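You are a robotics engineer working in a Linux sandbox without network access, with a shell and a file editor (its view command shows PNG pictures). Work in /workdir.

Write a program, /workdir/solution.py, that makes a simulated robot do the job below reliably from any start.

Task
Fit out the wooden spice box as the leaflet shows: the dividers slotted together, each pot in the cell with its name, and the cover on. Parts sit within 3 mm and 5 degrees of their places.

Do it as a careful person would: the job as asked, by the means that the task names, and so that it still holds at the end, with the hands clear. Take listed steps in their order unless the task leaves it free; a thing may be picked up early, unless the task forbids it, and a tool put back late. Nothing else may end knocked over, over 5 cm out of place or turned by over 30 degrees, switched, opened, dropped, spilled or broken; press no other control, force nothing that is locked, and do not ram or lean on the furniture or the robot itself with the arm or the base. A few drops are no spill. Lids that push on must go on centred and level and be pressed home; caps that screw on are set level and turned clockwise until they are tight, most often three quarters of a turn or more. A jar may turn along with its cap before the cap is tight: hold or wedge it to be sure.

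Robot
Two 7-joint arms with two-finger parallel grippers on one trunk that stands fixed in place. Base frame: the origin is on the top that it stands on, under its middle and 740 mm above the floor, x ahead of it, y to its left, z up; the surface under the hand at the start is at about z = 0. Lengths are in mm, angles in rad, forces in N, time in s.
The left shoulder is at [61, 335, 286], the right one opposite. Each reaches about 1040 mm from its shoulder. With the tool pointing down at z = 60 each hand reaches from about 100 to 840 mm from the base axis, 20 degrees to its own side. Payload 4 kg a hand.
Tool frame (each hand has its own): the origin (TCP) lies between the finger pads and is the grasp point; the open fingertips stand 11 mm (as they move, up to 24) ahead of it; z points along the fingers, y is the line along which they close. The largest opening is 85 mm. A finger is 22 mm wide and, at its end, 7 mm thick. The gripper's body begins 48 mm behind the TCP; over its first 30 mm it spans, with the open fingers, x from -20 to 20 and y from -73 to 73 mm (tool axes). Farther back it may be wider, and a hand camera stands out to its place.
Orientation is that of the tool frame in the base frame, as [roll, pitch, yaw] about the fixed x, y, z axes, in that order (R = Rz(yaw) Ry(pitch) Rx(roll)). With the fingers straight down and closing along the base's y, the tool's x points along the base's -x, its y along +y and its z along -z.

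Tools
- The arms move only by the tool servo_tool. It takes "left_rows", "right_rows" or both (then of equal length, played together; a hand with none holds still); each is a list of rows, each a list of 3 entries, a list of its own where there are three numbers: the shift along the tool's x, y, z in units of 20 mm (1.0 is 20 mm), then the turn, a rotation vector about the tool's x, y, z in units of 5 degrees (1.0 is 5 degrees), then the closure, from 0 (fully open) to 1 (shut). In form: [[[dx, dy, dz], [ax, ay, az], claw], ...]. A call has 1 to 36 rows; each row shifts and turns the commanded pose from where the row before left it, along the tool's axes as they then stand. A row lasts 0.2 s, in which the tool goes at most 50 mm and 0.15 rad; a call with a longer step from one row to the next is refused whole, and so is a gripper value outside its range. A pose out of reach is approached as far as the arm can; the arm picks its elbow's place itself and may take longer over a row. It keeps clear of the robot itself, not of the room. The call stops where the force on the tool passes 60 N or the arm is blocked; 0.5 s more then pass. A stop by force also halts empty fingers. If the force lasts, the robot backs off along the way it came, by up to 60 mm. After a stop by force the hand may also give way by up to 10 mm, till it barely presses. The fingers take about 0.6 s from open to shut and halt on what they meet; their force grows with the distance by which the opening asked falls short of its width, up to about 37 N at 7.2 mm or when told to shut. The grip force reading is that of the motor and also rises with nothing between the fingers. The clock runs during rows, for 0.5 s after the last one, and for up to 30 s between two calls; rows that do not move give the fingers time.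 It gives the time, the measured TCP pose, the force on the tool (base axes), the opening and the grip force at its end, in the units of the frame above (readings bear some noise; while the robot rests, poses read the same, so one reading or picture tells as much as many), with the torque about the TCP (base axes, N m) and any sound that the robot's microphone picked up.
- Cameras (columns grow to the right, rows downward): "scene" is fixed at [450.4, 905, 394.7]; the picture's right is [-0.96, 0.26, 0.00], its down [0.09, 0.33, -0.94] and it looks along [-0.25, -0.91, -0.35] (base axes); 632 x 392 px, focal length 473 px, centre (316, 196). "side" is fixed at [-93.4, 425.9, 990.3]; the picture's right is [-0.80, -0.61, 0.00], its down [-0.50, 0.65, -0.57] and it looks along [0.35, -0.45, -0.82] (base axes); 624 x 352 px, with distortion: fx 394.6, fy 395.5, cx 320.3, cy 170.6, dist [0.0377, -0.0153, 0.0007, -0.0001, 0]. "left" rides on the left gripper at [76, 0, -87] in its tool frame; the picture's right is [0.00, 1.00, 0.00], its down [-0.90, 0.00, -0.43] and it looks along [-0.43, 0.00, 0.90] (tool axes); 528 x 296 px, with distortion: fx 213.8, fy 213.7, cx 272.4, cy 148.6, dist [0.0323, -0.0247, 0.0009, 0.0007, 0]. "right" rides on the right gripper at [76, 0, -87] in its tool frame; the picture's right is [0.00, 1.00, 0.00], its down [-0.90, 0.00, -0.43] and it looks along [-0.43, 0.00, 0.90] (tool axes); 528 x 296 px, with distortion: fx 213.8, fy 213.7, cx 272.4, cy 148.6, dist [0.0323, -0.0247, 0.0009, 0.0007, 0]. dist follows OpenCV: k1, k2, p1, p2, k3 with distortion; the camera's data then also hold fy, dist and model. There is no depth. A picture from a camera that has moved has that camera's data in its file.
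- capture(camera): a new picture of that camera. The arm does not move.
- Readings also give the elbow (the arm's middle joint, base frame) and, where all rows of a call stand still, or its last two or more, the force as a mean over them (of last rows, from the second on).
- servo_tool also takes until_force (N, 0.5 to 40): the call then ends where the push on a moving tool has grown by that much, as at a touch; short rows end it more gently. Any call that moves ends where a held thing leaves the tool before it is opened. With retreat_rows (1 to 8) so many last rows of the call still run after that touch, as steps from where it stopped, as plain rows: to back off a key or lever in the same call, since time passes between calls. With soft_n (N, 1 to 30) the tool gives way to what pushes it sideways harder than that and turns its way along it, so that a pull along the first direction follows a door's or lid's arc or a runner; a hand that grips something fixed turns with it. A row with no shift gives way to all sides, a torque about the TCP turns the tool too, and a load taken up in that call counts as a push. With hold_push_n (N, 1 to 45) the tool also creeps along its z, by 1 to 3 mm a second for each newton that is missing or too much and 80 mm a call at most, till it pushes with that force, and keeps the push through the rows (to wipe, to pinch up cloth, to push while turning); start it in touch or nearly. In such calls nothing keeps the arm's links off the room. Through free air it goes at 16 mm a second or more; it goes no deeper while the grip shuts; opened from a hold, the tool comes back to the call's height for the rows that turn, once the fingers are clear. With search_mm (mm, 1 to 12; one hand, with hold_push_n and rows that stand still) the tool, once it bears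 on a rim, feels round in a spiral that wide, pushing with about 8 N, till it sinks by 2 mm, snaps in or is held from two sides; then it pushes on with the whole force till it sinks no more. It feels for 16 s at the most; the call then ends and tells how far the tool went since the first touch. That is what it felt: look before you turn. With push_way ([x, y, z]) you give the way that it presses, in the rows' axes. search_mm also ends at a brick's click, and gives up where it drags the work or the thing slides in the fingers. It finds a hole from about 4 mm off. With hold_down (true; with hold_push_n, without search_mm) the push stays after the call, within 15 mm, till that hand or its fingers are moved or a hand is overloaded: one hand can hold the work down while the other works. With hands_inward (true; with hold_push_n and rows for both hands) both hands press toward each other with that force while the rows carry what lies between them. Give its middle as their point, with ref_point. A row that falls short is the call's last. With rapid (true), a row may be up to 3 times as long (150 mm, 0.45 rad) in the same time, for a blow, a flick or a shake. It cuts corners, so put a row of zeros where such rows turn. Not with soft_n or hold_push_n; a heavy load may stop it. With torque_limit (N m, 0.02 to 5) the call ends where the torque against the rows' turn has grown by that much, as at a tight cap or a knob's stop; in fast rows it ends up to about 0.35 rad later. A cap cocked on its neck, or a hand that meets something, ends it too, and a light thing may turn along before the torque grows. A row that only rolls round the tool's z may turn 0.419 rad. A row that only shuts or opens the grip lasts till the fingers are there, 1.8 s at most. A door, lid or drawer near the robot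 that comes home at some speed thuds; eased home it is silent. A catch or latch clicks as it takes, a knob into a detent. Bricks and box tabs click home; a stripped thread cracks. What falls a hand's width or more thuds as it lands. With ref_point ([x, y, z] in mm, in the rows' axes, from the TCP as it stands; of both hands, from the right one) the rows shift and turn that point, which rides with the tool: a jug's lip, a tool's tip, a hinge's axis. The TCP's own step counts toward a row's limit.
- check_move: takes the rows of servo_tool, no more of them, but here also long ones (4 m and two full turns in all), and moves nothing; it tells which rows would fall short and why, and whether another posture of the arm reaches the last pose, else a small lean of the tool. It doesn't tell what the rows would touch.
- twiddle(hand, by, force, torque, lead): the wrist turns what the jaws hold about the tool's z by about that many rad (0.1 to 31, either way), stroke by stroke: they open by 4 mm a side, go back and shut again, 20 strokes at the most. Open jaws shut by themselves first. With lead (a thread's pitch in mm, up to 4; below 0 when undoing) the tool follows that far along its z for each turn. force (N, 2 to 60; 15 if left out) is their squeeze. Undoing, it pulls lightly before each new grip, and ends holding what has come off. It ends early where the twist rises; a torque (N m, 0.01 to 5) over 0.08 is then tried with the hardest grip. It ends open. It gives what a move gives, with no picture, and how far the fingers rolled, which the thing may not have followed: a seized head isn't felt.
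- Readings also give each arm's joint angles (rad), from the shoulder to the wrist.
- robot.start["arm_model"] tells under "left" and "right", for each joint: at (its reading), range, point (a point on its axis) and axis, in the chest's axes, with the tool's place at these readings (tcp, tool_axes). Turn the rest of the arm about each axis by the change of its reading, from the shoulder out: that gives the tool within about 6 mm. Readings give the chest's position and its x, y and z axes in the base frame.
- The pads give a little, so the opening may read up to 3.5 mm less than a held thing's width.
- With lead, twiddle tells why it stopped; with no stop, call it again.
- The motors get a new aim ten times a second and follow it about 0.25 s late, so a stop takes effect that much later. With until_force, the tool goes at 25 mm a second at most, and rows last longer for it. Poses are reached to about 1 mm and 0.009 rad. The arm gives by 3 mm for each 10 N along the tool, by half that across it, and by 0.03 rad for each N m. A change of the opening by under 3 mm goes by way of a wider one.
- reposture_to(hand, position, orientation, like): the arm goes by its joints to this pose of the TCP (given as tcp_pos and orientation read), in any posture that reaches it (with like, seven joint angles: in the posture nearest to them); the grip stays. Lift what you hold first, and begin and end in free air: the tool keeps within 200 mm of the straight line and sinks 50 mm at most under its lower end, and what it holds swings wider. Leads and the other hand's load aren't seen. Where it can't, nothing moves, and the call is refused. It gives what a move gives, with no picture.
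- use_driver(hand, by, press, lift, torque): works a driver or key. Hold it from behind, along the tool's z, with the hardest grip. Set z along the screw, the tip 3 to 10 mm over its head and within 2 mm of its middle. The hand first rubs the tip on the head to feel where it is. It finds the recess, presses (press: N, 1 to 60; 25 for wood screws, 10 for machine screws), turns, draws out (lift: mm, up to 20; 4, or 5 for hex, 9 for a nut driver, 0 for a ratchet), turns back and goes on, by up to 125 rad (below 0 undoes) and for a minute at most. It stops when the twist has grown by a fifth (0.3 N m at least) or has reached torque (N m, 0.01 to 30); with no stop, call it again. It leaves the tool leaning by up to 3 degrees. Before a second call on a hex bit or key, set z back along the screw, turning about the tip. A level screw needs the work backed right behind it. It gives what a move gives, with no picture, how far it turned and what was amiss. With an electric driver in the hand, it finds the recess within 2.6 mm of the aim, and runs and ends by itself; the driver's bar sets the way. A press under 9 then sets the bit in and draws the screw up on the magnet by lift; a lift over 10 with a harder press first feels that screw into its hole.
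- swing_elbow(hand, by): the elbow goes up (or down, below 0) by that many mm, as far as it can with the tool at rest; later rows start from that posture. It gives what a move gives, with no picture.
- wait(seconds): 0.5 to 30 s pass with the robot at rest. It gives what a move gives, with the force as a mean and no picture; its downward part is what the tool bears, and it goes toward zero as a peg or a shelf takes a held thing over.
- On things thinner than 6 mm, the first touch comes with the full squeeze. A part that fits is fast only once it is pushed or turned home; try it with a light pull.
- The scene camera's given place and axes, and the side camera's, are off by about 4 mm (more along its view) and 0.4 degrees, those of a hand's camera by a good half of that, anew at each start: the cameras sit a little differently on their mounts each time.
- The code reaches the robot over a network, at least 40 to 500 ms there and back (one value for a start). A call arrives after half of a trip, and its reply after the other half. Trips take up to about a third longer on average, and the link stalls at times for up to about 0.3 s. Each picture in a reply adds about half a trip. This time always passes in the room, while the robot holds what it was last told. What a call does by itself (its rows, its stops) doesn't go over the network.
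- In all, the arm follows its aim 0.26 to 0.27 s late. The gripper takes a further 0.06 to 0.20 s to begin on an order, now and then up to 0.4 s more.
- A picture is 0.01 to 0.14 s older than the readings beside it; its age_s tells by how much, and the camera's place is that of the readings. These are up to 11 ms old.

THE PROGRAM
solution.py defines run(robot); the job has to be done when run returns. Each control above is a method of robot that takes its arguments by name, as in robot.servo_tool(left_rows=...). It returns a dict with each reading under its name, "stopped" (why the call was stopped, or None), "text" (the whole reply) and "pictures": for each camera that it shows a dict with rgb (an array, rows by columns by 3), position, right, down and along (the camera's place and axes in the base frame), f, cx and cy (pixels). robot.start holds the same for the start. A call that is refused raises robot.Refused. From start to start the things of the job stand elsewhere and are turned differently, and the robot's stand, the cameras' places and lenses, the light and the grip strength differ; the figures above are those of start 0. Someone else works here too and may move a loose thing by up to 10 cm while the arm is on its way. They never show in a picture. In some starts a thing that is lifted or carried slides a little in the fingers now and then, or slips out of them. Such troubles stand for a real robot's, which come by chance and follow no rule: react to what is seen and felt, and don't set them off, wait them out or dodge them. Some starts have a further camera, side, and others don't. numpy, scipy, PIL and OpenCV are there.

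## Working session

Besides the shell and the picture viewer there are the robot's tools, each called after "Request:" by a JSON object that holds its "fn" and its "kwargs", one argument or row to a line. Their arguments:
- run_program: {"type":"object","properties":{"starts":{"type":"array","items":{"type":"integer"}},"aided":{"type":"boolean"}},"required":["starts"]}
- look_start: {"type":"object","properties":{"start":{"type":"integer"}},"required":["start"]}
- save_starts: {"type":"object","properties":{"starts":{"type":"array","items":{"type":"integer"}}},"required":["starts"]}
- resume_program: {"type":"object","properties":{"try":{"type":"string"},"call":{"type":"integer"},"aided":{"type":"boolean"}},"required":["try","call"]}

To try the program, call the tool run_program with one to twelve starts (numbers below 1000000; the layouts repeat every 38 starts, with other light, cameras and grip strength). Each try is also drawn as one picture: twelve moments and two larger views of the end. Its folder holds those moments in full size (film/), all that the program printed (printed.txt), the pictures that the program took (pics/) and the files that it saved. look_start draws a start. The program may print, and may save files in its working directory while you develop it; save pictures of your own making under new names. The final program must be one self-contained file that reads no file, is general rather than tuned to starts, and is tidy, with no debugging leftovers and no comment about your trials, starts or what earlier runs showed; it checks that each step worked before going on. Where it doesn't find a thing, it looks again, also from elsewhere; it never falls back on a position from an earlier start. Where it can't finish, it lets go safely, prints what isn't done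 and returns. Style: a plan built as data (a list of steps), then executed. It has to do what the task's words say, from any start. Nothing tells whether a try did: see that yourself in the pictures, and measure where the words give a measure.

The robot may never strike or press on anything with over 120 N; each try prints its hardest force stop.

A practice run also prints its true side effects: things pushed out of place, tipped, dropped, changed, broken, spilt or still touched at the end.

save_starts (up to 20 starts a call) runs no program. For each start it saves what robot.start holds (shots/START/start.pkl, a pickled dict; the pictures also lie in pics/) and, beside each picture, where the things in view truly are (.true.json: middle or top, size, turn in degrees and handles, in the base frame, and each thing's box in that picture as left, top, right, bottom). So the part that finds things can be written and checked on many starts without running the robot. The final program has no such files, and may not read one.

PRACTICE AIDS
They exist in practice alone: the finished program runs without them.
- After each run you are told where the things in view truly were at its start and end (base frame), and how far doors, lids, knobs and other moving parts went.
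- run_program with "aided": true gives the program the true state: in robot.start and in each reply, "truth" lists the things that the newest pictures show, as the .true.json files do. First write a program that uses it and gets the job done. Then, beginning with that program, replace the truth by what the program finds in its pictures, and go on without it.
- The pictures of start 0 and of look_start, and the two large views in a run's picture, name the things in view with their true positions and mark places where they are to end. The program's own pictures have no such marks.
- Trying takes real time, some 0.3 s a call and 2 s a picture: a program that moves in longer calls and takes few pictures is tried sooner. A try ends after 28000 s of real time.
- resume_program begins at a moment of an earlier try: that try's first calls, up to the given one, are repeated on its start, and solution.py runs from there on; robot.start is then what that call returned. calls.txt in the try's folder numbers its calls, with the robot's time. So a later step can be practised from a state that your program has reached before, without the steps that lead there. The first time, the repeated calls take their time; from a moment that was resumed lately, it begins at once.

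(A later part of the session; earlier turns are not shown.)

```bash
cd /workdir && cat src/d_search.py
```

```text
# ---------------------------------------------------------------------------------------------
# Searching: a pattern is a list of (material, points) that is slid over the table
# ---------------------------------------------------------------------------------------------
UNSEEN = 0.25                                   # what a place counts for where no picture shows it
SKY = np.array([0.0, 0.0, 1e4])


class Chart:
    """What some views show of a square grid of places round a centre, at any height."""

    def __init__(self, views, centre, half, cell):
        self.views, self.cell, self.maps = views, cell, {}
        self.xs, self.ys = (c + np.arange(-h, h + cell / 2, cell) for c, h in zip(centre, np.broadcast_to(half, 2)))
        self.places = grid(self.xs, self.ys).reshape(len(self.xs), len(self.ys), 2)

    def map(self, material, z):
        """How much each place at about this height looks like a material; nearer views count more."""
        z = round(z / self.cell / 1.5) * self.cell * 1.5
        if (material, z) not in self.maps:
            points = np.dstack([self.places, np.full(self.places.shape[:2], z)])
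            total, weights = np.full(points.shape[:2], 1e-3 * UNSEEN), 1e-3
            for view in self.views:
                like, seen = view.sample(view.looks_like(material), points)
                weight = seen * 300 ** 2 / ((points - view.origin) ** 2).sum(-1)
                total, weights = total + weight * like, weights + weight
            self.maps[material, z] = (total / weights).astype(np.float32)
        return self.maps[material, z]

    def mean(self, material, points):
        """For each place, the mean of a map over points given from that place."""
        steps = np.round(points[:, :2] / self.cell).astype(int)
        rim, (rows, columns) = np.abs(steps).max() + 1, self.places.shape[:2]
        total, padded = np.zeros((rows, columns), np.float32), {}
        for (i, j), z in zip(steps + rim, points[:, 2]):
            plain = self.map(material, z)
            if id(plain) not in padded:
                padded[id(plain)] = np.pad(plain, rim, constant_values=UNSEEN)
            total += padded[id(plain)][i:i + rows, j:j + columns]
        return total / len(points)

    def score(self, pattern):
        """From 0 to 1 for each place; a pattern scores well only where all of its parts show."""
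        return np.exp(np.mean([np.log(self.mean(*part) + 0.03) for part in pattern], 0))

    def best(self, pattern, yaws, rest=shift()):
        """The best score of a pattern that rests like this at any of these yaws, and the pose that has it."""
        found = []
        for yaw in yaws:
            score = self.score([(material, carry(turn(z=yaw) @ rest, points)) for material, points in pattern])
            found.append((score.max(), flat(*self.places.reshape(-1, 2)[score.argmax()], 0, yaw) @ rest))
        return best_of(found)


def pattern_of(thing, eye=SKY, count=40, margin=(16, 22)):
    """Some points of each material that a thing shows to an eye, and of the ground round it."""
    corners = thing.corners.reshape(-1, 3)
    low, high = corners.min(0) - 25, corners.max(0) + 25
    xs, ys = np.arange(low[0], high[0], 1.5), np.arange(low[1], high[1], 1.5)
    level = grid(xs, ys, [(low[2] + high[2]) / 2])
    depth, material, _, owner = cast([thing], eye, level - eye)
    points = np.where(owner[:, None] < 0, level, eye + np.minimum(depth, 9)[:, None] * (level - eye))
    outside = 1.5 * cv2.distanceTransform((owner < 0).reshape(len(xs), -1).astype(np.uint8), cv2.DIST_L2, 3).ravel()
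    parts = [("ground", (outside > margin[0]) & (outside < margin[1]))]
    for number in np.unique(material[owner >= 0]):
        area = ((material == number) & (owner >= 0)).reshape(len(xs), -1).astype(np.uint8)
        inside = cv2.distanceTransform(area, cv2.DIST_L2, 3).ravel()
        parts.append((MATERIALS[number], inside >= min(0.5 * inside.max(), 4)))
    pick = np.random.default_rng(0).permutation
    return [(name, points[pick(np.flatnonzero(where))[:count]]) for name, where in parts if where.sum() > 30]


def divider_pattern(half):
    """A divider's middle line and the ground round it, which show alike whether it stands or lies."""
    along = np.linspace(6 - half, half - 6, 12)
    parts = [("beech", grid(along, [0], [-5, 5])), ("ground", grid(along, [-22, 22], [0]))]
    for end in (-1, 1):
        parts.append(("beech", grid(end * (half - np.array([5, 12])), [0], [-5, 5])))
        parts.append(("ground", grid(end * (half + np.array([8, 16])), [0], [-8, 8])))
    return parts


EMPTY_BOX = [part for part in pattern_of(Thing("box", shift())) if part[0] != "beech"]
PATTERNS = {"box": [part for part in EMPTY_BOX if part[0] in ("ground", "walnut")],
            "cover": pattern_of(Thing("cover", shift())),
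            **{kind: divider_pattern(half) for kind, half in DIVIDER_HALF.items()}}


def leaflet_pattern():
    """The foot of the leaflet, in a frame in the middle of its front edge, with y pointing back."""
    along, slope = np.linspace(-200, 200, 15), np.tan(LEAFLET_LEAN)
    parts = [("paper", grid(along, [6], [6 / slope])), ("ground", grid(along, [-10], [0]))]
    for end in (-1, 1):
        parts.append(("stuff", np.array([(end * x, slope * z, z) for x in (195, 203) for z in (8, 25, 45)])))
        parts.append(("ground", grid(end * np.array([220, 228]), [0, 8, 16], [0])))
    return parts


def board_pattern(half):
    """The inside and the outside of each of a board's edges."""
    edges = [grid(*[[end], np.linspace(-0.9, 0.9, 9)][::order]) for end in (-1, 1) for order in (1, -1)]
    return [(material, np.c_[np.vstack(edges) * np.add(half, out), np.full(36, BOARD_Z)])
            for material, out in (("board", -15), ("board", -4), ("table", 4))]


def walls(chart, foot):
    """The walls where the table ends behind the leaflet and to its right."""
    ground = cv2.erode((chart.map("ground", 0) > 0.8).astype(np.uint8), np.ones((5, 5), np.uint8))
    places = np.c_[chart.places[ground > 0], np.zeros(ground.sum())]
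    places = places[(places - foot[:3, 3]) @ foot[:3, 1] < 330]
    ways = [(foot @ turn(z=angle))[:3, 1] for angle in np.arange(-8, 8.1, 0.5) * DEG]
    back = min(ways, key=lambda way: np.percentile(places @ way, 99.9) - np.mean(places @ way))
    return [(way, np.percentile(places @ way, 99.9)) for way in (back, np.cross(back, [0, 0, 1]))]


def agreement(thing, view, others, centre):
    """By how many square mm, as far off as centre, the colours suit the other things better with this one added."""
    corners = carry(inverse(view.camera), thing.corners).reshape(-1, 3)
    depth = carry(inverse(view.camera), centre)[2]
    spots = (corners[:, :2] * depth / np.maximum(corners[:, 2:], 20)).clip(-1.3 * depth, 1.3 * depth)
    points = carry(view.camera, grid(*[np.arange(axis.min(), axis.max() + 1, 1.5) for axis in spots.T], [depth]))
    _, material, _, owner = cast([thing, *others], view.origin, points - view.origin)
    points, material = points[owner == 0], material[owner == 0]
    if not len(points):
        return 0.0
    rgb, seen = view.sample(view.rgb, points)
    tone, both = tones(rgb), np.stack([material, cast(others, view.origin, points - view.origin)[1]])
    suits = np.where(both == 0, background(tone), (1 - background(tone) + likeness(tone, both)) / 2)
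    return (seen * (suits[0] - suits[1])).sum() * 1.5 ** 2


def merit(thing, share, views, others, centre):
    """What speaks for a fitted pose: its colours, and the share of its edges that were found."""
    return np.mean([agreement(thing, view, others, centre) for view in views]) + 500 * share


def fallen_poses(thing, chart):
    """Rough poses at which a chart may show the box, the cover or a divider, the likeliest first."""
    yaws, rests = np.arange(0, 180, 4) * DEG, [shift(z=z) for z in (4, 20, 36, 56)]
    if thing.kind == "box":
        yaws, rests = yaw_of(thing.pose) + np.arange(-60, 61, 4) * DEG, [shift()]
    elif thing.kind in DIVIDER_HALF:
        rests = [shift(z=z) @ turn(y=np.arcsin(rise / DIVIDER_HALF[thing.kind]))
                 for z, rise in grid((3, 14, 26, 38), (0, 11, -11, 23, -23)) if abs(rise) < z]
    return [pose for _, pose in sorted((chart.best(PATTERNS[thing.kind], yaws, rest) for rest in rests),
                                       key=lambda entry: -entry[0])]


def fit_fallen(kind, guesses, views, others):
    """The share of edges found and the pose that fits the views best from some rough poses, tipped every way."""
    if kind in DIVIDER_HALF:
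        tips = [turn(x=roll * DEG) for roll in range(0, 360, 45)]
    else:
        tips = [turn(x=x * DEG, y=y * DEG) for x, y in ((0, 0), (15, 0), (-15, 0), (0, 12), (0, -12))]
    found = []
    for guess, tip in itertools.product(guesses, tips[:1] if kind == "box" else tips):
        thing = Thing(kind, guess @ tip)
        share = fit(thing, views, others, ON_TABLE if kind == "box" else ANYHOW, (14, 9, 6, 4, 2.5, 2))
        found.append((merit(thing, share, views, others, guesses[0][:3, 3]), share, thing.pose))
    _, share, pose = best_of(found)
    askew = wrap(4 * np.arctan2(pose[2, 1], pose[2, 2])) / 4
    if kind in DIVIDER_HALF and abs(askew) < 20 * DEG:          # its roll shows poorly: it stands or lies flat
        pose = pose @ turn(x=-askew)
    return share, pose


# ---------------------------------------------------------------------------------------------
# Pots, which may stand, lean or lie
# ---------------------------------------------------------------------------------------------
LEGIBLE = 0.55                                  # how clearly a name has to show on a lid


def ring(radius, z, count=16):
    angles = np.arange(count) * 2 * np.pi / count
    return np.c_[radius * np.cos(angles), radius * np.sin(angles), np.full(count, z)]


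ANY_POT = [("stuff", np.vstack([ring(8, 30, 4), ring(17, 30, 8)])), ("stuff", ring(12, 42, 8)),
           ("brass", np.vstack([ring(22, 45), ring(22, 33), ring(12, 45, 8)])),
           ("ground", ring(42, 30)), ("ground", ring(48, 30))]
UPTURNED = [[(base, ring(8, 47, 4)), (base, ring(18, 47)), (around, ring(31, 47)), (around, ring(42, 47))]
            for base, around in (("white", "dull"), ("stuff", "ground"))]


def pot_places(chart, taken=(), rises=(0,), pattern=ANY_POT):
    """Places that look like a pot, raised by any of so much, and are not taken by things; the likeliest first."""
    score = np.max([chart.score([(material, points + [0, 0, rise]) for material, points in pattern])
                    * (chart.mean(pattern[0][0], ring(10, pattern[0][1][0, 2] + rise)) > 0.5) for rise in rises], 0)
    peaks = (score == maximum_filter(score, int(44 / chart.cell))) & (score > 0.4)
    places = chart.places[peaks][np.argsort(-score[peaks])]
    for thing in taken:
        local = carry(inverse(thing.pose), np.c_[places, np.full(len(places), thing.middle[2])])
        places = places[np.maximum(thing.shape.low - local, local - thing.shape.high).max(-1) > 8]
    return places


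def fallen_pot_places(chart, taken=(), rises=(0,)):
    """The likeliest places of a pot that may show no lid, taken in turn from each way it can look."""
    ranks = [pot_places(chart, taken, rises, pattern)[:count] for pattern, count in zip([ANY_POT, *UPTURNED], (4, 2, 2))]
    places = []
    for place in itertools.chain(*itertools.zip_longest(*ranks)):
        if place is not None and all(np.linalg.norm(place - other) > 20 for other in places):
            places.append(place)
    return np.reshape(places, (-1, 2))


def spice_scores(pose, views):
    """For each spice, the share of a pot at this pose that has its colour; glare passes for salt."""
    samples = []
    for view in views:
        points = dict(pattern_of(Thing("salt", pose), view.origin, count=200)).get("salt", pose[None, :3, 3])
        rgb, seen = view.sample(view.rgb, points)
        samples.append(rgb[seen])
    tone = tones(np.vstack(samples))
    return {name: likeness(tone, name).sum() / max(len(tone), 50) * (0.4 if name == "salt" else 1) for name in CELLS}


def foot_of(pot):
    """The height of a pot's lowest point."""
    tilt = tilt_of(pot.pose)
    return pot.middle[2] - POT_RADIUS * np.sin(tilt) - POT_HEIGHT / 2 * abs(np.cos(tilt))


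def resting(pot, eye, grounds):
    """Poses much like the pot's, along the same line of sight, in which it stands or lies flat."""
    lying = abs(pot.pose[2, 2]) < 0.7
    axis = unit(pot.pose[:3, 2] * ([1, 1, 0] if lying else [0, 0, 1]))
    if axis @ pot.pose[:3, 2] < np.cos(12 * DEG):
        return []
    righted = turn(*Rotation.align_vectors([axis], [pot.pose[:3, 2]])[0].as_rotvec()) @ shift(*-pot.middle) @ pot.pose
    sight, height = (pot.middle - eye) / (pot.middle - eye)[2], POT_RADIUS if lying else POT_HEIGHT / 2
    return [shift(*eye + sight * (ground + height - eye[2])) @ righted for ground in grounds]


def fit_pot(name, guesses, views, others, reaches=(10, 7, 4, 2.5, 2)):
    """From some guessed poses, how surely the views show a pot, and where.

    One view tells little of its distance, so then it is expected to rest on something.
    """
    first, found = Thing(name, guesses[0]), []
    boxed = any(t.kind == "box" and (np.abs(carry(inverse(t.pose), first.middle))[:2] < BOX_INNER).all() for t in others)
    grounds = [foot_of(first)] if foot_of(first) > BOARD_Z + 6 else [FLOOR_Z] if boxed else [0, BOARD_Z]

    def attempt(pose, freedom, bonus):
        pot = Thing(name, pose)
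        share = fit(pot, views, others, freedom, reaches)
        adrift = abs(foot_of(pot) - np.clip(foot_of(pot), min(grounds), max(grounds))) * (len(views) == 1)
        bonus += 2500 * max(LEGIBLE, *(read_label(name, pot.pose, view)[0] for view in views)) - 25 * adrift
        found.append((merit(pot, share, views, others, first.middle) + bonus, share, pot))

    for pose in guesses:
        attempt(pose, ANYHOW, 0)
    for start in (first, best_of(found)[2]):
        for pose in resting(start, views[0].origin, grounds):
            attempt(pose, ON_TABLE, 70)
    _, share, pot = best_of(found)
    for fitted in (pot.pose, pot.pose @ shift(z=POT_HEIGHT) @ DOWN):            # glare may hide which end is the lid
        clearness, pose = best_of(read_label(name, fitted, view) for view in views)
        if clearness > LEGIBLE:
            return max(share, clearness), shift(*(fitted - pose)[:3, 3] * (0.5 if share > 0.5 else 0)) @ pose
    return share, pot.pose


def find_pot(views, place, others, name=None, heights=(30,)):
    """How surely the views show a pot near a place, with its middle at about one of these heights, and where."""
    charts = [Chart([view.beside(others)], place, 64, 2.0) for view in views]
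    near, guesses = np.linalg.norm(charts[0].places - place, axis=-1) < 24, []
    tilts = {0: 1, 20: 8, 50: 8, 90: 16, **({135: 8, 180: 1} if name else {})}  # each with so many bearings
    for height, (tilt, count) in itertools.product(heights, tilts.items()):
        for way in np.arange(count) * 2 * np.pi / count:
            pose, score = flat(0, 0, height, way) @ turn(y=tilt * DEG) @ shift(z=-POT_HEIGHT / 2), near
            for view, chart in zip(views, charts):
                pattern = pattern_of(Thing("salt", pose), view.origin - [*place, 0], margin=(3, 7))
                score = score * chart.score([("stuff" if part == "salt" else part, points) for part, points in pattern])
            guesses.append((score.max(), shift(*charts[0].places.reshape(-1, 2)[score.argmax()]) @ pose))
    likeliest = [pose for _, pose in sorted(guesses, key=lambda guess: -guess[0])[:5]]
    scores = spice_scores(likeliest[0], views)
    return fit_pot(name or max(scores, key=scores.get), [guesses[0][1], *likeliest], views, others)


def fine_detail(image):
    return image - cv2.GaussianBlur(image, (0, 0), 2.5)


def label_image(name):
    """The middle of a lid at two pixels a mm: a white label with the name in black."""
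    ink = np.zeros((120, 800), np.uint8)
    cv2.putText(ink, name.upper(), (20, 90), cv2.FONT_HERSHEY_SIMPLEX, 2.5, 255, 10)
    x, y, width, height = cv2.boundingRect(ink)
    size = 2 * np.round(5 * np.array(LETTERING[name])).astype(int)
    ink = cv2.resize(ink[y:y + height, x:x + width], size, interpolation=cv2.INTER_AREA)
    label = 1 - np.pad(ink, [[(114 - size[1]) // 2] * 2, [(364 - size[0]) // 2] * 2]) / np.float32(255)
    lid = np.pad(label, [[23, 23], [18, 18]], constant_values=0.9 if name == "salt" else 0.4)
    lid = cv2.GaussianBlur(cv2.resize(lid, (80, 32), interpolation=cv2.INTER_AREA), (0, 0), 1.1)
    return fine_detail(lid)[2:-2, 4:-4]


def read_label(name, pose, view, reach=3):
    """How clearly a name shows on a lid, and the pot's pose turned and shifted by up to reach to suit it."""
    if unit(view.origin - carry(pose, [0, 0, POT_HEIGHT])) @ pose[:3, 2] < 0.35:
        return 0.0, pose
    half = int(2 * reach) + 42
    axis = (np.arange(2 * half) - half + 0.5) / 2
    points = carry(pose, grid(-axis, axis, [POT_HEIGHT])[:, [1, 0, 2]]).reshape(2 * half, 2 * half, 3)
    lid, label = fine_detail(np.log(view.sample(view.rgb, points)[0][..., 1] + 25)), label_image(name)
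    margins = (np.array(lid.shape) - label.shape) // 2 - int(2 * reach)

    def match(angle):
        turned = cv2.warpAffine(lid, cv2.getRotationMatrix2D((half - 0.5, half - 0.5), -angle, 1), lid.shape)
        scores = cv2.matchTemplate(turned[margins[0]:-margins[0], margins[1]:-margins[1]], label, cv2.TM_CCOEFF_NORMED)
        _, score, _, (column, row) = cv2.minMaxLoc(scores)
        return score, angle, (column - int(2 * reach)) / 2, (int(2 * reach) - row) / 2

    rough = max(map(match, np.arange(0.0, 360, 3)))[1]
    score, angle, x, y = max(map(match, rough + np.arange(-2, 2.1, 0.5)))
    return score, pose @ turn(z=angle * DEG) @ shift(x, y)


def name_scores(pose, views, farther=()):
    """For each spice, how well a pot's label and colour suit it; farther views count for the colour alone."""
    colours = spice_scores(pose, [*views, *farther])
    return {name: np.log(colours[name] + 0.02) + 8 * max(LEGIBLE, *(read_label(name, pose, view)[0] for view in views))
            for name in CELLS}


def name_of(pose, views):
    scores = name_scores(pose, views)
    return max(scores, key=scores.get)
```

```bash
cd /workdir && sed -n 1,450p src/f_job.py
```

```text
# ---------------------------------------------------------------------------------------------
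# How the parts are held
# ---------------------------------------------------------------------------------------------
# width: between the pads; opening: to come and go; aim: height over its place at which a part is
# lined up; gates: heights at which it has to be free of touch; press: the force that seats it;
# slack: how far over its place it may seem to be when it is down; least: the hand's clearance.
Handling = namedtuple("Handling", "width opening aim gates press slack least", defaults=[0])
DIVIDER = Handling(DIVIDER_THICKNESS, 15, 33, (27, 23), 8, 2.5)
EDGEWISE = DIVIDER._replace(width=DIVIDER_HEIGHT, opening=34)
SHUT = DIVIDER._replace(width=0, opening=0)     # to drag a divider with the fingertips
POT = Handling(2 * POT_RADIUS, 58, 6, (), 5, 7)
HANDLING = {"long": DIVIDER, "short": DIVIDER, "cover": Handling(2 * KNOB_RADIUS, 44, 11, (4,), 10, 2.5),
            **dict.fromkeys(CELLS, POT)}
# Where room is short, the fingers open with less play, then grip less deep, and at last may brush a neighbour.
Pinch = namedtuple("Pinch", "play shallow least")
PINCHES = [Pinch(1.0, False, 0), Pinch(0.5, False, 0), Pinch(0.5, True, 0), Pinch(0.5, True, -2.5),
           Pinch(0.5, True, -6)]
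HOVER, NEAR = 100.0, 28.0                       # how far back from a grip the hand stops to look
TAKING = 28.0                                   # the opening with which a hand takes a divider from the other
SLIPS = [(0, 2, 0), (0, 8, 0), (6, 0, 0), (-6, 0, 0),       # along the tool's x and z, and degrees about its y
         *[(0, 3, way * angle) for angle in (10, 20, 32, 45) for way in (1, -1)]]
EASY_LEANS, STEEP_LEANS, ALL_LEANS = range(-30, 31, 10), range(-60, 61, 15), range(-150, 151, 15)
IN_GUIDES = np.array([0.1, 0.2, 8, 0.003, 0.08, 0.002])     # how far a slotted divider may give, in its own axes
IN_HAND = np.array([4, 1, 2, 0.01, 0.05, 0.02])             # how far a part may give, in the tool's axes


def grips_of(kind, leans, shallow=False):
    """Tool poses in a part's frame; the tool may lean about the line along which the fingers close."""
    grips = []
    for lean in np.array(leans) * DEG:
        slant = abs(np.sin(lean))
        if kind in DIVIDER_HALF:
            yaws, touch, beyond = (0, 180), (-18, 0, DIVIDER_HEIGHT / 2 - 9), 7 - 9 * slant - 8 * shallow
        elif kind == "cover":
            yaws, touch, beyond = range(0, 360, 30), (0, 0, KNOB_TOP - 7), 10 - 9 * slant
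        else:
            yaws, touch = range(0, 360, 15), (0, 0, POT_HEIGHT / 2 + 16 * np.cos(lean))
            beyond = 5.5 - (4 + 8.5 * slant) * shallow
        grips += [turn(z=yaw * DEG) @ shift(*touch) @ DOWN @ turn(y=lean)
                  @ shift(z=beyond - fingertip(HANDLING[kind].width)) for yaw in yaws]
    return np.array(grips)


def edge_grips(kind):
    """Tool poses just short of a lying divider's long edges, toward one end, which leaves room for a second hand."""
    choices = grid(np.arange(36, DIVIDER_HALF[kind] - 5, 10), (-1, 1), (-1, 1), (0, np.pi), np.array(EASY_LEANS) * DEG)
    return np.array([shift(end * x) @ turn(x=face * 90 * DEG) @ turn(z=yaw) @ shift(z=-5) @ turn(y=lean)
                     @ shift(z=-fingertip(DIVIDER_HEIGHT) - 11 * abs(np.tan(lean))) for x, end, face, yaw, lean in choices])


def end_grips(shallow):
    """Tool poses that take a lying pot by its lid and its bottom."""
    return np.array([flat(0, 0, POT_HEIGHT / 2, yaw * DEG) @ turn(y=90 * DEG) @ turn(z=side * 90 * DEG)
                     @ shift(z=-8 - 4 * shallow - fingertip(POT_HEIGHT))
                     for yaw, side in grid(range(0, 360, 15), (-1, 1))])


OFFERS = np.array([flat(x, y, z, yaw * DEG) @ turn(x=roll * DEG) for x, y, z, yaw, roll in grid(
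    (240, 320, 400), (-120, 0, 120), (170, 250, 330), (-40, -20, 0, 20, 40, 140, 160, 180, 200, 220), (-45, 45))])


def handling_of(kind, grip, pinch):
    usual = EDGEWISE if kind in DIVIDER_HALF and abs(grip[2, 1]) > 0.9 else HANDLING[kind]
    return usual._replace(opening=usual.width + pinch.play * (usual.opening - usual.width), least=pinch.least)


def balls_round(thing):
    """Balls that fill a thing, as rows of x, y, z, radius."""
    low, high = thing.shape.low, thing.shape.high
    if thing.kind in CELLS:
        return np.c_[carry(thing.pose, np.vstack([ring(16, 10, 8), ring(16, 38, 8)])), np.full(16, 10)]
    radius = 13.0
    axes = [np.linspace(a + radius, b - radius, int((b - a) / 24) + 1) if b - a > 2 * radius else [(a + b) / 2]
            for a, b in zip(low, high)]
    centres = carry(thing.pose, grid(*axes[:2], axes[2][:1]))
    return np.c_[centres, np.full(len(centres), radius)]


# ---------------------------------------------------------------------------------------------
# What is where
# ---------------------------------------------------------------------------------------------
PARKED = {"left": pointing_down((440, -45, 700), 135 * DEG, 60 * DEG), "right": HOMES["right"]}
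LOOKOUTS = [[("right", pointing_down((350, -224, 430), 90 * DEG)),
             ("right", pointing_down((350, -540, 430), 90 * DEG, 30 * DEG)), ("right", HOMES["right"]),
             ("left", HOMES["left"]), ("left", pointing_down((300, 170, 440), 90 * DEG, -20 * DEG))],
            [("right", pointing_down((450, -540, 380), 150 * DEG)), ("right", pointing_down((230, -580, 380), 0)),
             ("right", pointing_down((280, -100, 380), 180 * DEG)),
             ("left", pointing_down((300, 330, 400), 180 * DEG))]]
TABLE = (450, -110), (540, 790), 4              # the middle, half size and cell of a chart of all within reach
KINDS = {"box": "box", "cover": "cover", "long divider": "long", "left divider": "short", "right divider": "short",
         **{name: name for name in CELLS}}


def viewpoints(point, leans, offsets):
    """Tool poses, turned every way and at these leans, with the camera at these offsets from a point."""
    return np.array([pointing_down(point, yaw * DEG, lean * DEG) @ shift(*offset - CAMERA_AT)
                     for yaw in range(0, 360, 20) for lean in leans for offset in np.array(offsets)])


class Scene:
    """The two arms and what they know of the things on the table."""

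    def __init__(self, robot):
        self.robot = robot
        self.arms = {side: Arm(robot, side) for side in ("left", "right")}
        self.things = {}
        self.placed = {}                        # poses in the box's frame of the parts that are in it
        self.held = self.grip = None            # the name of what the working arm holds; its pose in the tool frame
        self.arm = self.arms["right"]
        self.table, self.boards = None, []      # the chart of the survey; the flat boards on the table
        self.fixed = [capsule([0, 0, 0], [0, 0, 40], 70), capsule([0, 0, 80], [-200, 0, 900], 45)]
        self.fixed += [capsule(arm.shoulder * [1, 1, 0], arm.shoulder, 52) for arm in self.arms.values()]

    def others(self, name):
        return [thing for other, thing in self.things.items() if other != name]

    def model(self, name):
        """A copy of a thing that may be fitted to pictures, and the other things; the box comes with its pots."""
        thing, pots = copy.copy(self.things[name]), [pot for pot in CELLS if name == "box" and pot in self.placed]
        if pots:
            thing.shape = Shape(sum((pot_solids(pot, *self.placed[pot][:3, 3]) for pot in pots), box_solids()))
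        return thing, [self.things[other] for other in self.things if other != name and other not in pots]

    def solids(self, but=None):
        """The floor and all that stands on it; only for a divider may the fingers go down beside the boards."""
        boards = [board.distance for board in self.boards if KINDS.get(but) in DIVIDER_HALF]
        return [wall([0, 0, -1], 0 if boards else -BOARD_Z), *boards, *self.fixed,
                *[thing.distance for name, thing in self.things.items() if name not in (but, self.held)]]

    def in_the_open(self, places):
        """Those of some places that are not in the robot, the leaflet's stand or a wall."""
        return places[np.min([solid(np.c_[places, np.full(len(places), 25)]) for solid in self.fixed], 0) > 5]

    def partner(self, arm):
        return self.arms["left" if arm.side == "right" else "right"]

    def obstacles(self, arm, but=None):
        """What an arm has to avoid once the other one is parked."""
        return self.solids(but) + self.partner(arm).solids(PARKED[self.partner(arm).side], 25)

    # -- getting about --
    def rise(self):
        """Bring both hands from wherever they start to above everything."""
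        for side in ("right", "left"):
            self.arm = self.arms[side]
            self.arm.go_home()

    def travel(self, arm, pose):
        held = [self.things[self.held].distance] if self.held and arm is not self.arm else []
        arm.go(pose, self.solids() + self.partner(arm).solids() + held)

    def park(self, arm):
        if not arm.at(PARKED[arm.side]):
            self.travel(arm, PARKED[arm.side])

    def go(self, pose):
        """Move the working arm, with the other one out of its way."""
        self.park(self.partner(self.arm))
        self.travel(self.arm, pose)

    def look_at(self, point, height=200, slant=0.55, roll=None, arms=None, away=0):
        """Look at a point from so high over it and at this slant, with the camera so far away from where it is."""
        poses = viewpoints(point, (0, -20, 20, -40, 40), [(slant * height, 0, -height)])
        moved = np.linalg.norm((poses - self.arm.pose)[:, :3] @ np.r_[CAMERA_AT, 1], axis=-1)
        options = []
        for arm in arms or self.arms.values():
            costs = arm.costs([poses], self.obstacles(arm), arm.gap) + 2 * (arm is not self.arm)
            costs += 0.7 * np.abs(arm.roll(poses) - (arm.roll(arm.pose) if roll is None else roll))
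            costs += 0.15 * np.maximum(away - moved, 0)
            options += [(costs[k], arm, poses[k]) for k in np.argsort(costs)[:3] if np.isfinite(costs[k])]
        for _, self.arm, pose in sorted(options, key=lambda option: option[0]):
            if arms is None:
                self.calibrate(self.arm)
            try:
                self.go(pose)
                return self.arm.look()
            except Trouble as trouble:
                print(trouble)
        raise Trouble(f"no camera gets to see the place {np.round(point)}")

    def post_watcher(self):
        """Bring the other hand to where its camera sees the held divider's side."""
        watcher, thing = self.partner(self.arm), self.things[self.held]
        point = thing.middle * [1, 1, 0] + [0, 0, 60]
        offsets = grid([0.4], [-0.6, 0, 0.6], [-1])
        poses = viewpoints(point, range(-45, 76, 15), np.vstack([far * unit(offsets) for far in (220, 280, 360)]))
        sights = poses[:, :3] @ np.r_[CAMERA_AT, 1] - point
        solids = self.solids() + self.arm.solids(margin=15) + self.arm.solids(shift(z=-70) @ self.arm.pose, 15)
        costs = watcher.costs([poses], solids, watcher.gap) + 0.04 * np.linalg.norm(sights, axis=-1)
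        costs += 40 * np.maximum(0.62 - np.abs(unit(sights) @ thing.pose[:3, 1]), 0)
        costs += 40 * np.maximum(np.abs(unit(sights)[:, 2] - 0.6) - 0.15, 0)
        for k in np.argsort(costs)[:min(np.isfinite(costs).sum(), 150)]:
            if watcher.route(watcher.pose, poses[k], solids) is not None:
                return self.travel(watcher, poses[k])
        raise Trouble(f"the {watcher.side} camera doesn't get to see the {self.held}")

    def side_view(self):
        """The other hand's view of the held divider, made to agree with the box where that is in it."""
        watcher = self.partner(self.arm)
        if watcher.at(PARKED[watcher.side]):
            self.post_watcher()
        view, eye, (box, others) = watcher.look(), copy.copy(watcher.eye), self.model("box")
        view.hide([carry(self.arm.pose, corners) for corners in finger_outlines(self.arm.gap) + HAND_OUTLINES])
        view.eye = eye
        if fit(box, [view], others, FIXED, (7, 4, 2.5, 2), calibrate=eye) < 0.4:
            view.eye = watcher.eye
        return view

    def look_again(self, point, height=200):
        """Look at a point from another side than the working hand's camera does now."""
        roll = self.arm.roll(self.arm.pose)
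        return self.look_at(point, height, roll=roll - np.copysign(0.85, roll), arms=[self.arm], away=80)

    def calibrate(self, arm):
        """Learn how an arm's camera sits, from looks at the box from several sides."""
        box, views = self.things["box"], []
        if arm.eye.calibrated:
            return
        way = np.sign(arm.roll(arm.pose)) or 1.0
        for height, slant, roll in ((200, 0.3, 1.5), (200, 0.75, 0), (140, 0.35, 0), (180, 0.3, -1.5)):
            before = box.middle
            views.append(self.look_at(before, height, slant, way * roll, [arm]))
            self.find("box", views[-1])
            self.move("box", flat(*box.pose[:2, 3], 0, yaw_of(box.pose)))
            if len(views) > 1 and np.linalg.norm(box.middle - before) > 14:
                raise Trouble("the box has moved")
        box, others = self.model("box")
        if fit(box, views, others, reaches=(10, 7, 4, 2.5, 2), calibrate=arm.eye) < 0.5:
            arm.eye.correction = np.eye(4)
            raise Trouble("the looks at the box don't agree")
        self.move("box", box.pose)
        arm.eye.calibrated = True

    # -- finding things --
    def look_out(self, lookouts):
        views = []
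        for side, pose in sorted(lookouts, key=lambda lookout: lookout[0] != self.arm.side):
            try:
                self.arm = self.arms[side]
                self.go(pose)
                views.append(self.arm.look())
            except Trouble as trouble:
                print(trouble)
        return views

    def survey(self):
        """Look over the whole table and find all things."""
        views = []
        for lookouts in LOOKOUTS:
            views += self.look_out(lookouts)
            try:
                return self.take_stock(views)
            except Lost as lost:
                print(lost)
        raise Trouble("not all things were found")

    def take_stock(self, views):
        def best(name, pattern, yaws, z=0.0, least=0.5):
            score, pose = Chart(rest, *TABLE).best(pattern, yaws * DEG, shift(z=z))
            if score < least:
                raise Lost(name)
            return pose

        def note(name, *sought):
            self.things[name] = Thing(KINDS[name], best(name, *sought))
            return [view.beside([self.things[name]]) for view in rest]

        rest = views
        if "leaflet" not in self.things:
            foot = best("leaflet", leaflet_pattern(), np.arange(-165, -14, 1.5), least=0.7)
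            self.fixed += [wall(*side) for side in walls(Chart(views, *TABLE), foot)] + [Thing("stand", foot).distance]
            self.things["leaflet"] = Thing("leaflet", foot @ turn(x=-LEAFLET_LEAN))
        rest = [view.beside([self.things["leaflet"]]) for view in views]
        rest = note("cover", PATTERNS["cover"], np.arange(0, 180, 5), COVER_REST)
        rest = note("box", EMPTY_BOX, np.arange(0, 360, 6))
        for name, kind in KINDS.items():
            if kind in DIVIDER_HALF:
                rest = note(name, PATTERNS[kind], np.arange(0, 180, 3), RACK_Z)
        table = Chart(rest, *TABLE)
        self.take_stock_of_pots(views, table)
        for kind, half in BOARD_HALF.items():
            self.boards.append(Thing(kind, best(kind, board_pattern(half), np.arange(0, 180, 1.5), least=0)))
            rest = [view.beside(self.boards) for view in rest]
        self.table = table

    def take_stock_of_pots(self, views, table):
        """Look closely at the likely places till all pots are found, and name them by colour and label."""
        known = [thing for name, thing in self.things.items() if name not in CELLS]
        pots, close = [], []
        for place in self.in_the_open(pot_places(table, known))[:len(CELLS) + 3]:
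            if len(pots) == len(CELLS) or any(np.linalg.norm(pot.middle[:2] - place) < 35 for pot in pots):
                continue
            view = self.look_at(np.r_[place, 30])
            found = [(*find_pot([view], place, known + pots), view)]
            if found[0][0] < 0.6:
                view = self.look_again(np.r_[place, 30])
                found.append((*find_pot([view], place, known + pots), view))
            share, pose, view = best_of(found)
            if share > 0.42:
                pots.append(Thing("salt", pose))
                close.append(view)
        if len(pots) < len(CELLS):
            raise Lost("last pot")
        scores = [[*name_scores(pot.pose, [view], views).values()] for pot, view in zip(pots, close)]
        for name, row in zip(CELLS, linear_sum_assignment(np.transpose(scores), maximize=True)[1]):
            clearness, pose = read_label(name, pots[row].pose, close[row])
            self.things[name] = Thing(name, pose if clearness > LEGIBLE else pots[row].pose)

    def refine(self, name, view, reaches=(4, 2.5, 2), least=0.0):
        """Correct a thing's pose from a view, unless less than a share of its edges fit; give that share."""
        thing, others = self.model(name)
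        if name in CELLS:
            share, thing.pose = fit_pot(name, [thing.pose], [view], others, reaches)
        else:
            level = name != "cover" and view.eye.calibrated
            share = fit(thing, [view], others, ON_TABLE if level else PROPPED, reaches)
        if share >= least:
            self.move(name, thing.pose)
        return share

    def move(self, name, pose):
        """Note a thing's new pose; the box takes along what is in it."""
        self.things[name].pose = pose
        if name == "box":
            for part, place in self.placed.items():
                self.things[part].pose = pose @ place

    def check_name(self, name, view):
        """If the pot taken for this one clearly bears another name, the two change places in the notes."""
        pot = self.things[name]
        other = self.things[name_of(pot.pose, [view])]
        if other is not pot and read_label(other.kind, pot.pose, view)[0] > LEGIBLE + 0.15:
            pot.pose, other.pose = other.pose, pot.pose
            raise Lost(name)

    def locate_pot(self, name, view):
        pot, others = self.things[name], self.others(name)
        if self.refine(name, view, (7, 4, 2.5, 2), least=0.5) >= 0.5:
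            return self.check_name(name, view)
        for place in pot_places(Chart([view.beside(others)], pot.middle[:2], 170, 3), others)[:2]:
            share, pose = find_pot([view], place, others, name)
            unmoved = np.linalg.norm(Thing(name, pose).middle - pot.middle) < 10
            if share > 0.3 and unmoved or share > 0.45 and name_of(pose, [view]) == name:
                return self.move(name, pose)
        raise Lost(name)

    def locate(self, name, view):
        """Find a thing in a close view, though it may have been shifted by a hand's width."""
        if name in CELLS:
            return self.locate_pot(name, view)
        thing, fits = self.things[name], []
        before, (slope, roll) = thing.pose, slope_and_roll(thing.pose)

        def attempt(pose, reaches):
            self.move(name, pose)
            fits.append((self.refine(name, view, reaches), thing.pose))
            return fits[-1][0]

        if max(attempt(before, (3, 2)), attempt(before, (6, 4, 2.5, 2))) < 0.65 or thing.kind in DIVIDER_HALF:
            chart, yaws = Chart([view.beside(self.others(name))], before[:2, 3], 240, 3), np.arange(-45, 46, 3) * DEG
            guess = chart.best(PATTERNS[thing.kind], yaw_of(before) + yaws, shift(z=before[2, 3]) @ slope)[1]
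            attempt(guess @ roll, (12, 8, 5, 3, 2))
        share, pose = best_of(fits)
        found = share > (0.35 if name == "box" and alike(before, pose, 4, 2 * DEG) else 0.45)
        self.move(name, pose if found else before)
        if not found:
            raise Lost(name)

    def find(self, name, view):
        """Locate a thing in a view, or else from higher up and another side."""
        try:
            self.locate(name, view)
        except Lost:
            self.locate(name, self.look_again(self.things[name].middle, 290))

    def search(self, name, place):
        """Look at a place from three sides for a thing that may lie anyhow; say whether it is there."""
        thing, others, point = self.things[name], self.others(name), np.r_[place, 20]
        views, arms = [], self.arms.values() if name == "box" else None
        for roll in np.copysign(1.1, self.arm.roll(self.arm.pose)) * np.array([1, 0, -1]):
            views.append(self.look_at(point, 220, roll=roll, arms=arms, away=80 * bool(views)))
            arms = [self.arm]
        chart = Chart([view.beside(others) for view in views], place, 240, 3)
        if name in CELLS:
            fits = (find_pot(views, place, others, name, (24, 35, 46, 58, 80))
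                    for place in fallen_pot_places(chart, rises=(0, 25, 50)))
        else:
            fits = [fit_fallen(thing.kind, fallen_poses(thing, chart)[:3], views, others)]
        for share, pose in fits:
            if share > 0.45 and (name not in CELLS or name_of(pose, views) == name):
                self.move(name, pose)
                return True
        return False

    def seek(self, name):
        """Look for a thing that has fallen or gone: round its last place, and then all over the table."""
        thing, views = self.things[name], []
        if self.search(name, thing.middle[:2]):
            return
        for lookouts in LOOKOUTS:
            views += [view.beside(self.others(name)) for view in self.look_out(lookouts)]
            chart = Chart(views, *TABLE)
            if name in CELLS:
                taken = [self.things[pot] for pot in CELLS if pot != name]
                places = self.in_the_open(fallen_pot_places(chart, taken))[:4]
            else:
                places = [pose[:2, 3] for pose in fallen_poses(thing, chart)[:1]]
            if any(self.search(name, place) for place in places):
                return
        raise Trouble(f"the {name} is nowhere to be seen")


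# ---------------------------------------------------------------------------------------------
# The work
# ---------------------------------------------------------------------------------------------
Choice = namedtuple("Choice", "arm grip goal handling")


def cheapest(options):
    """Of pairs of a score and a choice, the best choice, or None if none is possible."""
    score, choice = best_of(options + [(-np.inf, None)])
    return choice if np.isfinite(score) else None


class Job(Scene):
    def __init__(self, robot):
        super().__init__(robot)
        self.origin = self.handling = None      # where the held part came from, and how it is held
        self.lost = []                          # the names of things that have to be looked for
        self.tried, self.failed = None, []      # the tool pose being worked at; those at which trouble came up

    @property
    def edgewise(self):
        return self.handling.width == EDGEWISE.width

    # -- choosing --
    def costs(self, arm, name, poses, handling):
        """How awkward it is to take or leave a part at each of these tool poses."""
        costs = arm.costs([poses, poses @ shift(z=-NEAR), poses @ shift(z=-HOVER), shift(z=SAFE_Z) @ poses],
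                          self.obstacles(arm, but=name), handling.opening, handling.least)
        for pose in self.failed:
            costs += 5 * (np.abs(poses - pose)[:, :3] < [0.3, 0.3, 0.3, 50]).all((1, 2))
        return costs

    def choose(self, name, grips, goals, pinch, arms=None, frame=shift(), rolling=False):
        """The choice of arm, grip and goal with which a part is moved most easily, or None.

        The goals are given in frame. With rolling, each is turned about the part's own axis to suit the grip.
        """
        picks, handling, options = self.things[name].pose @ grips, handling_of(KINDS[name], grips[0], pinch), []
```

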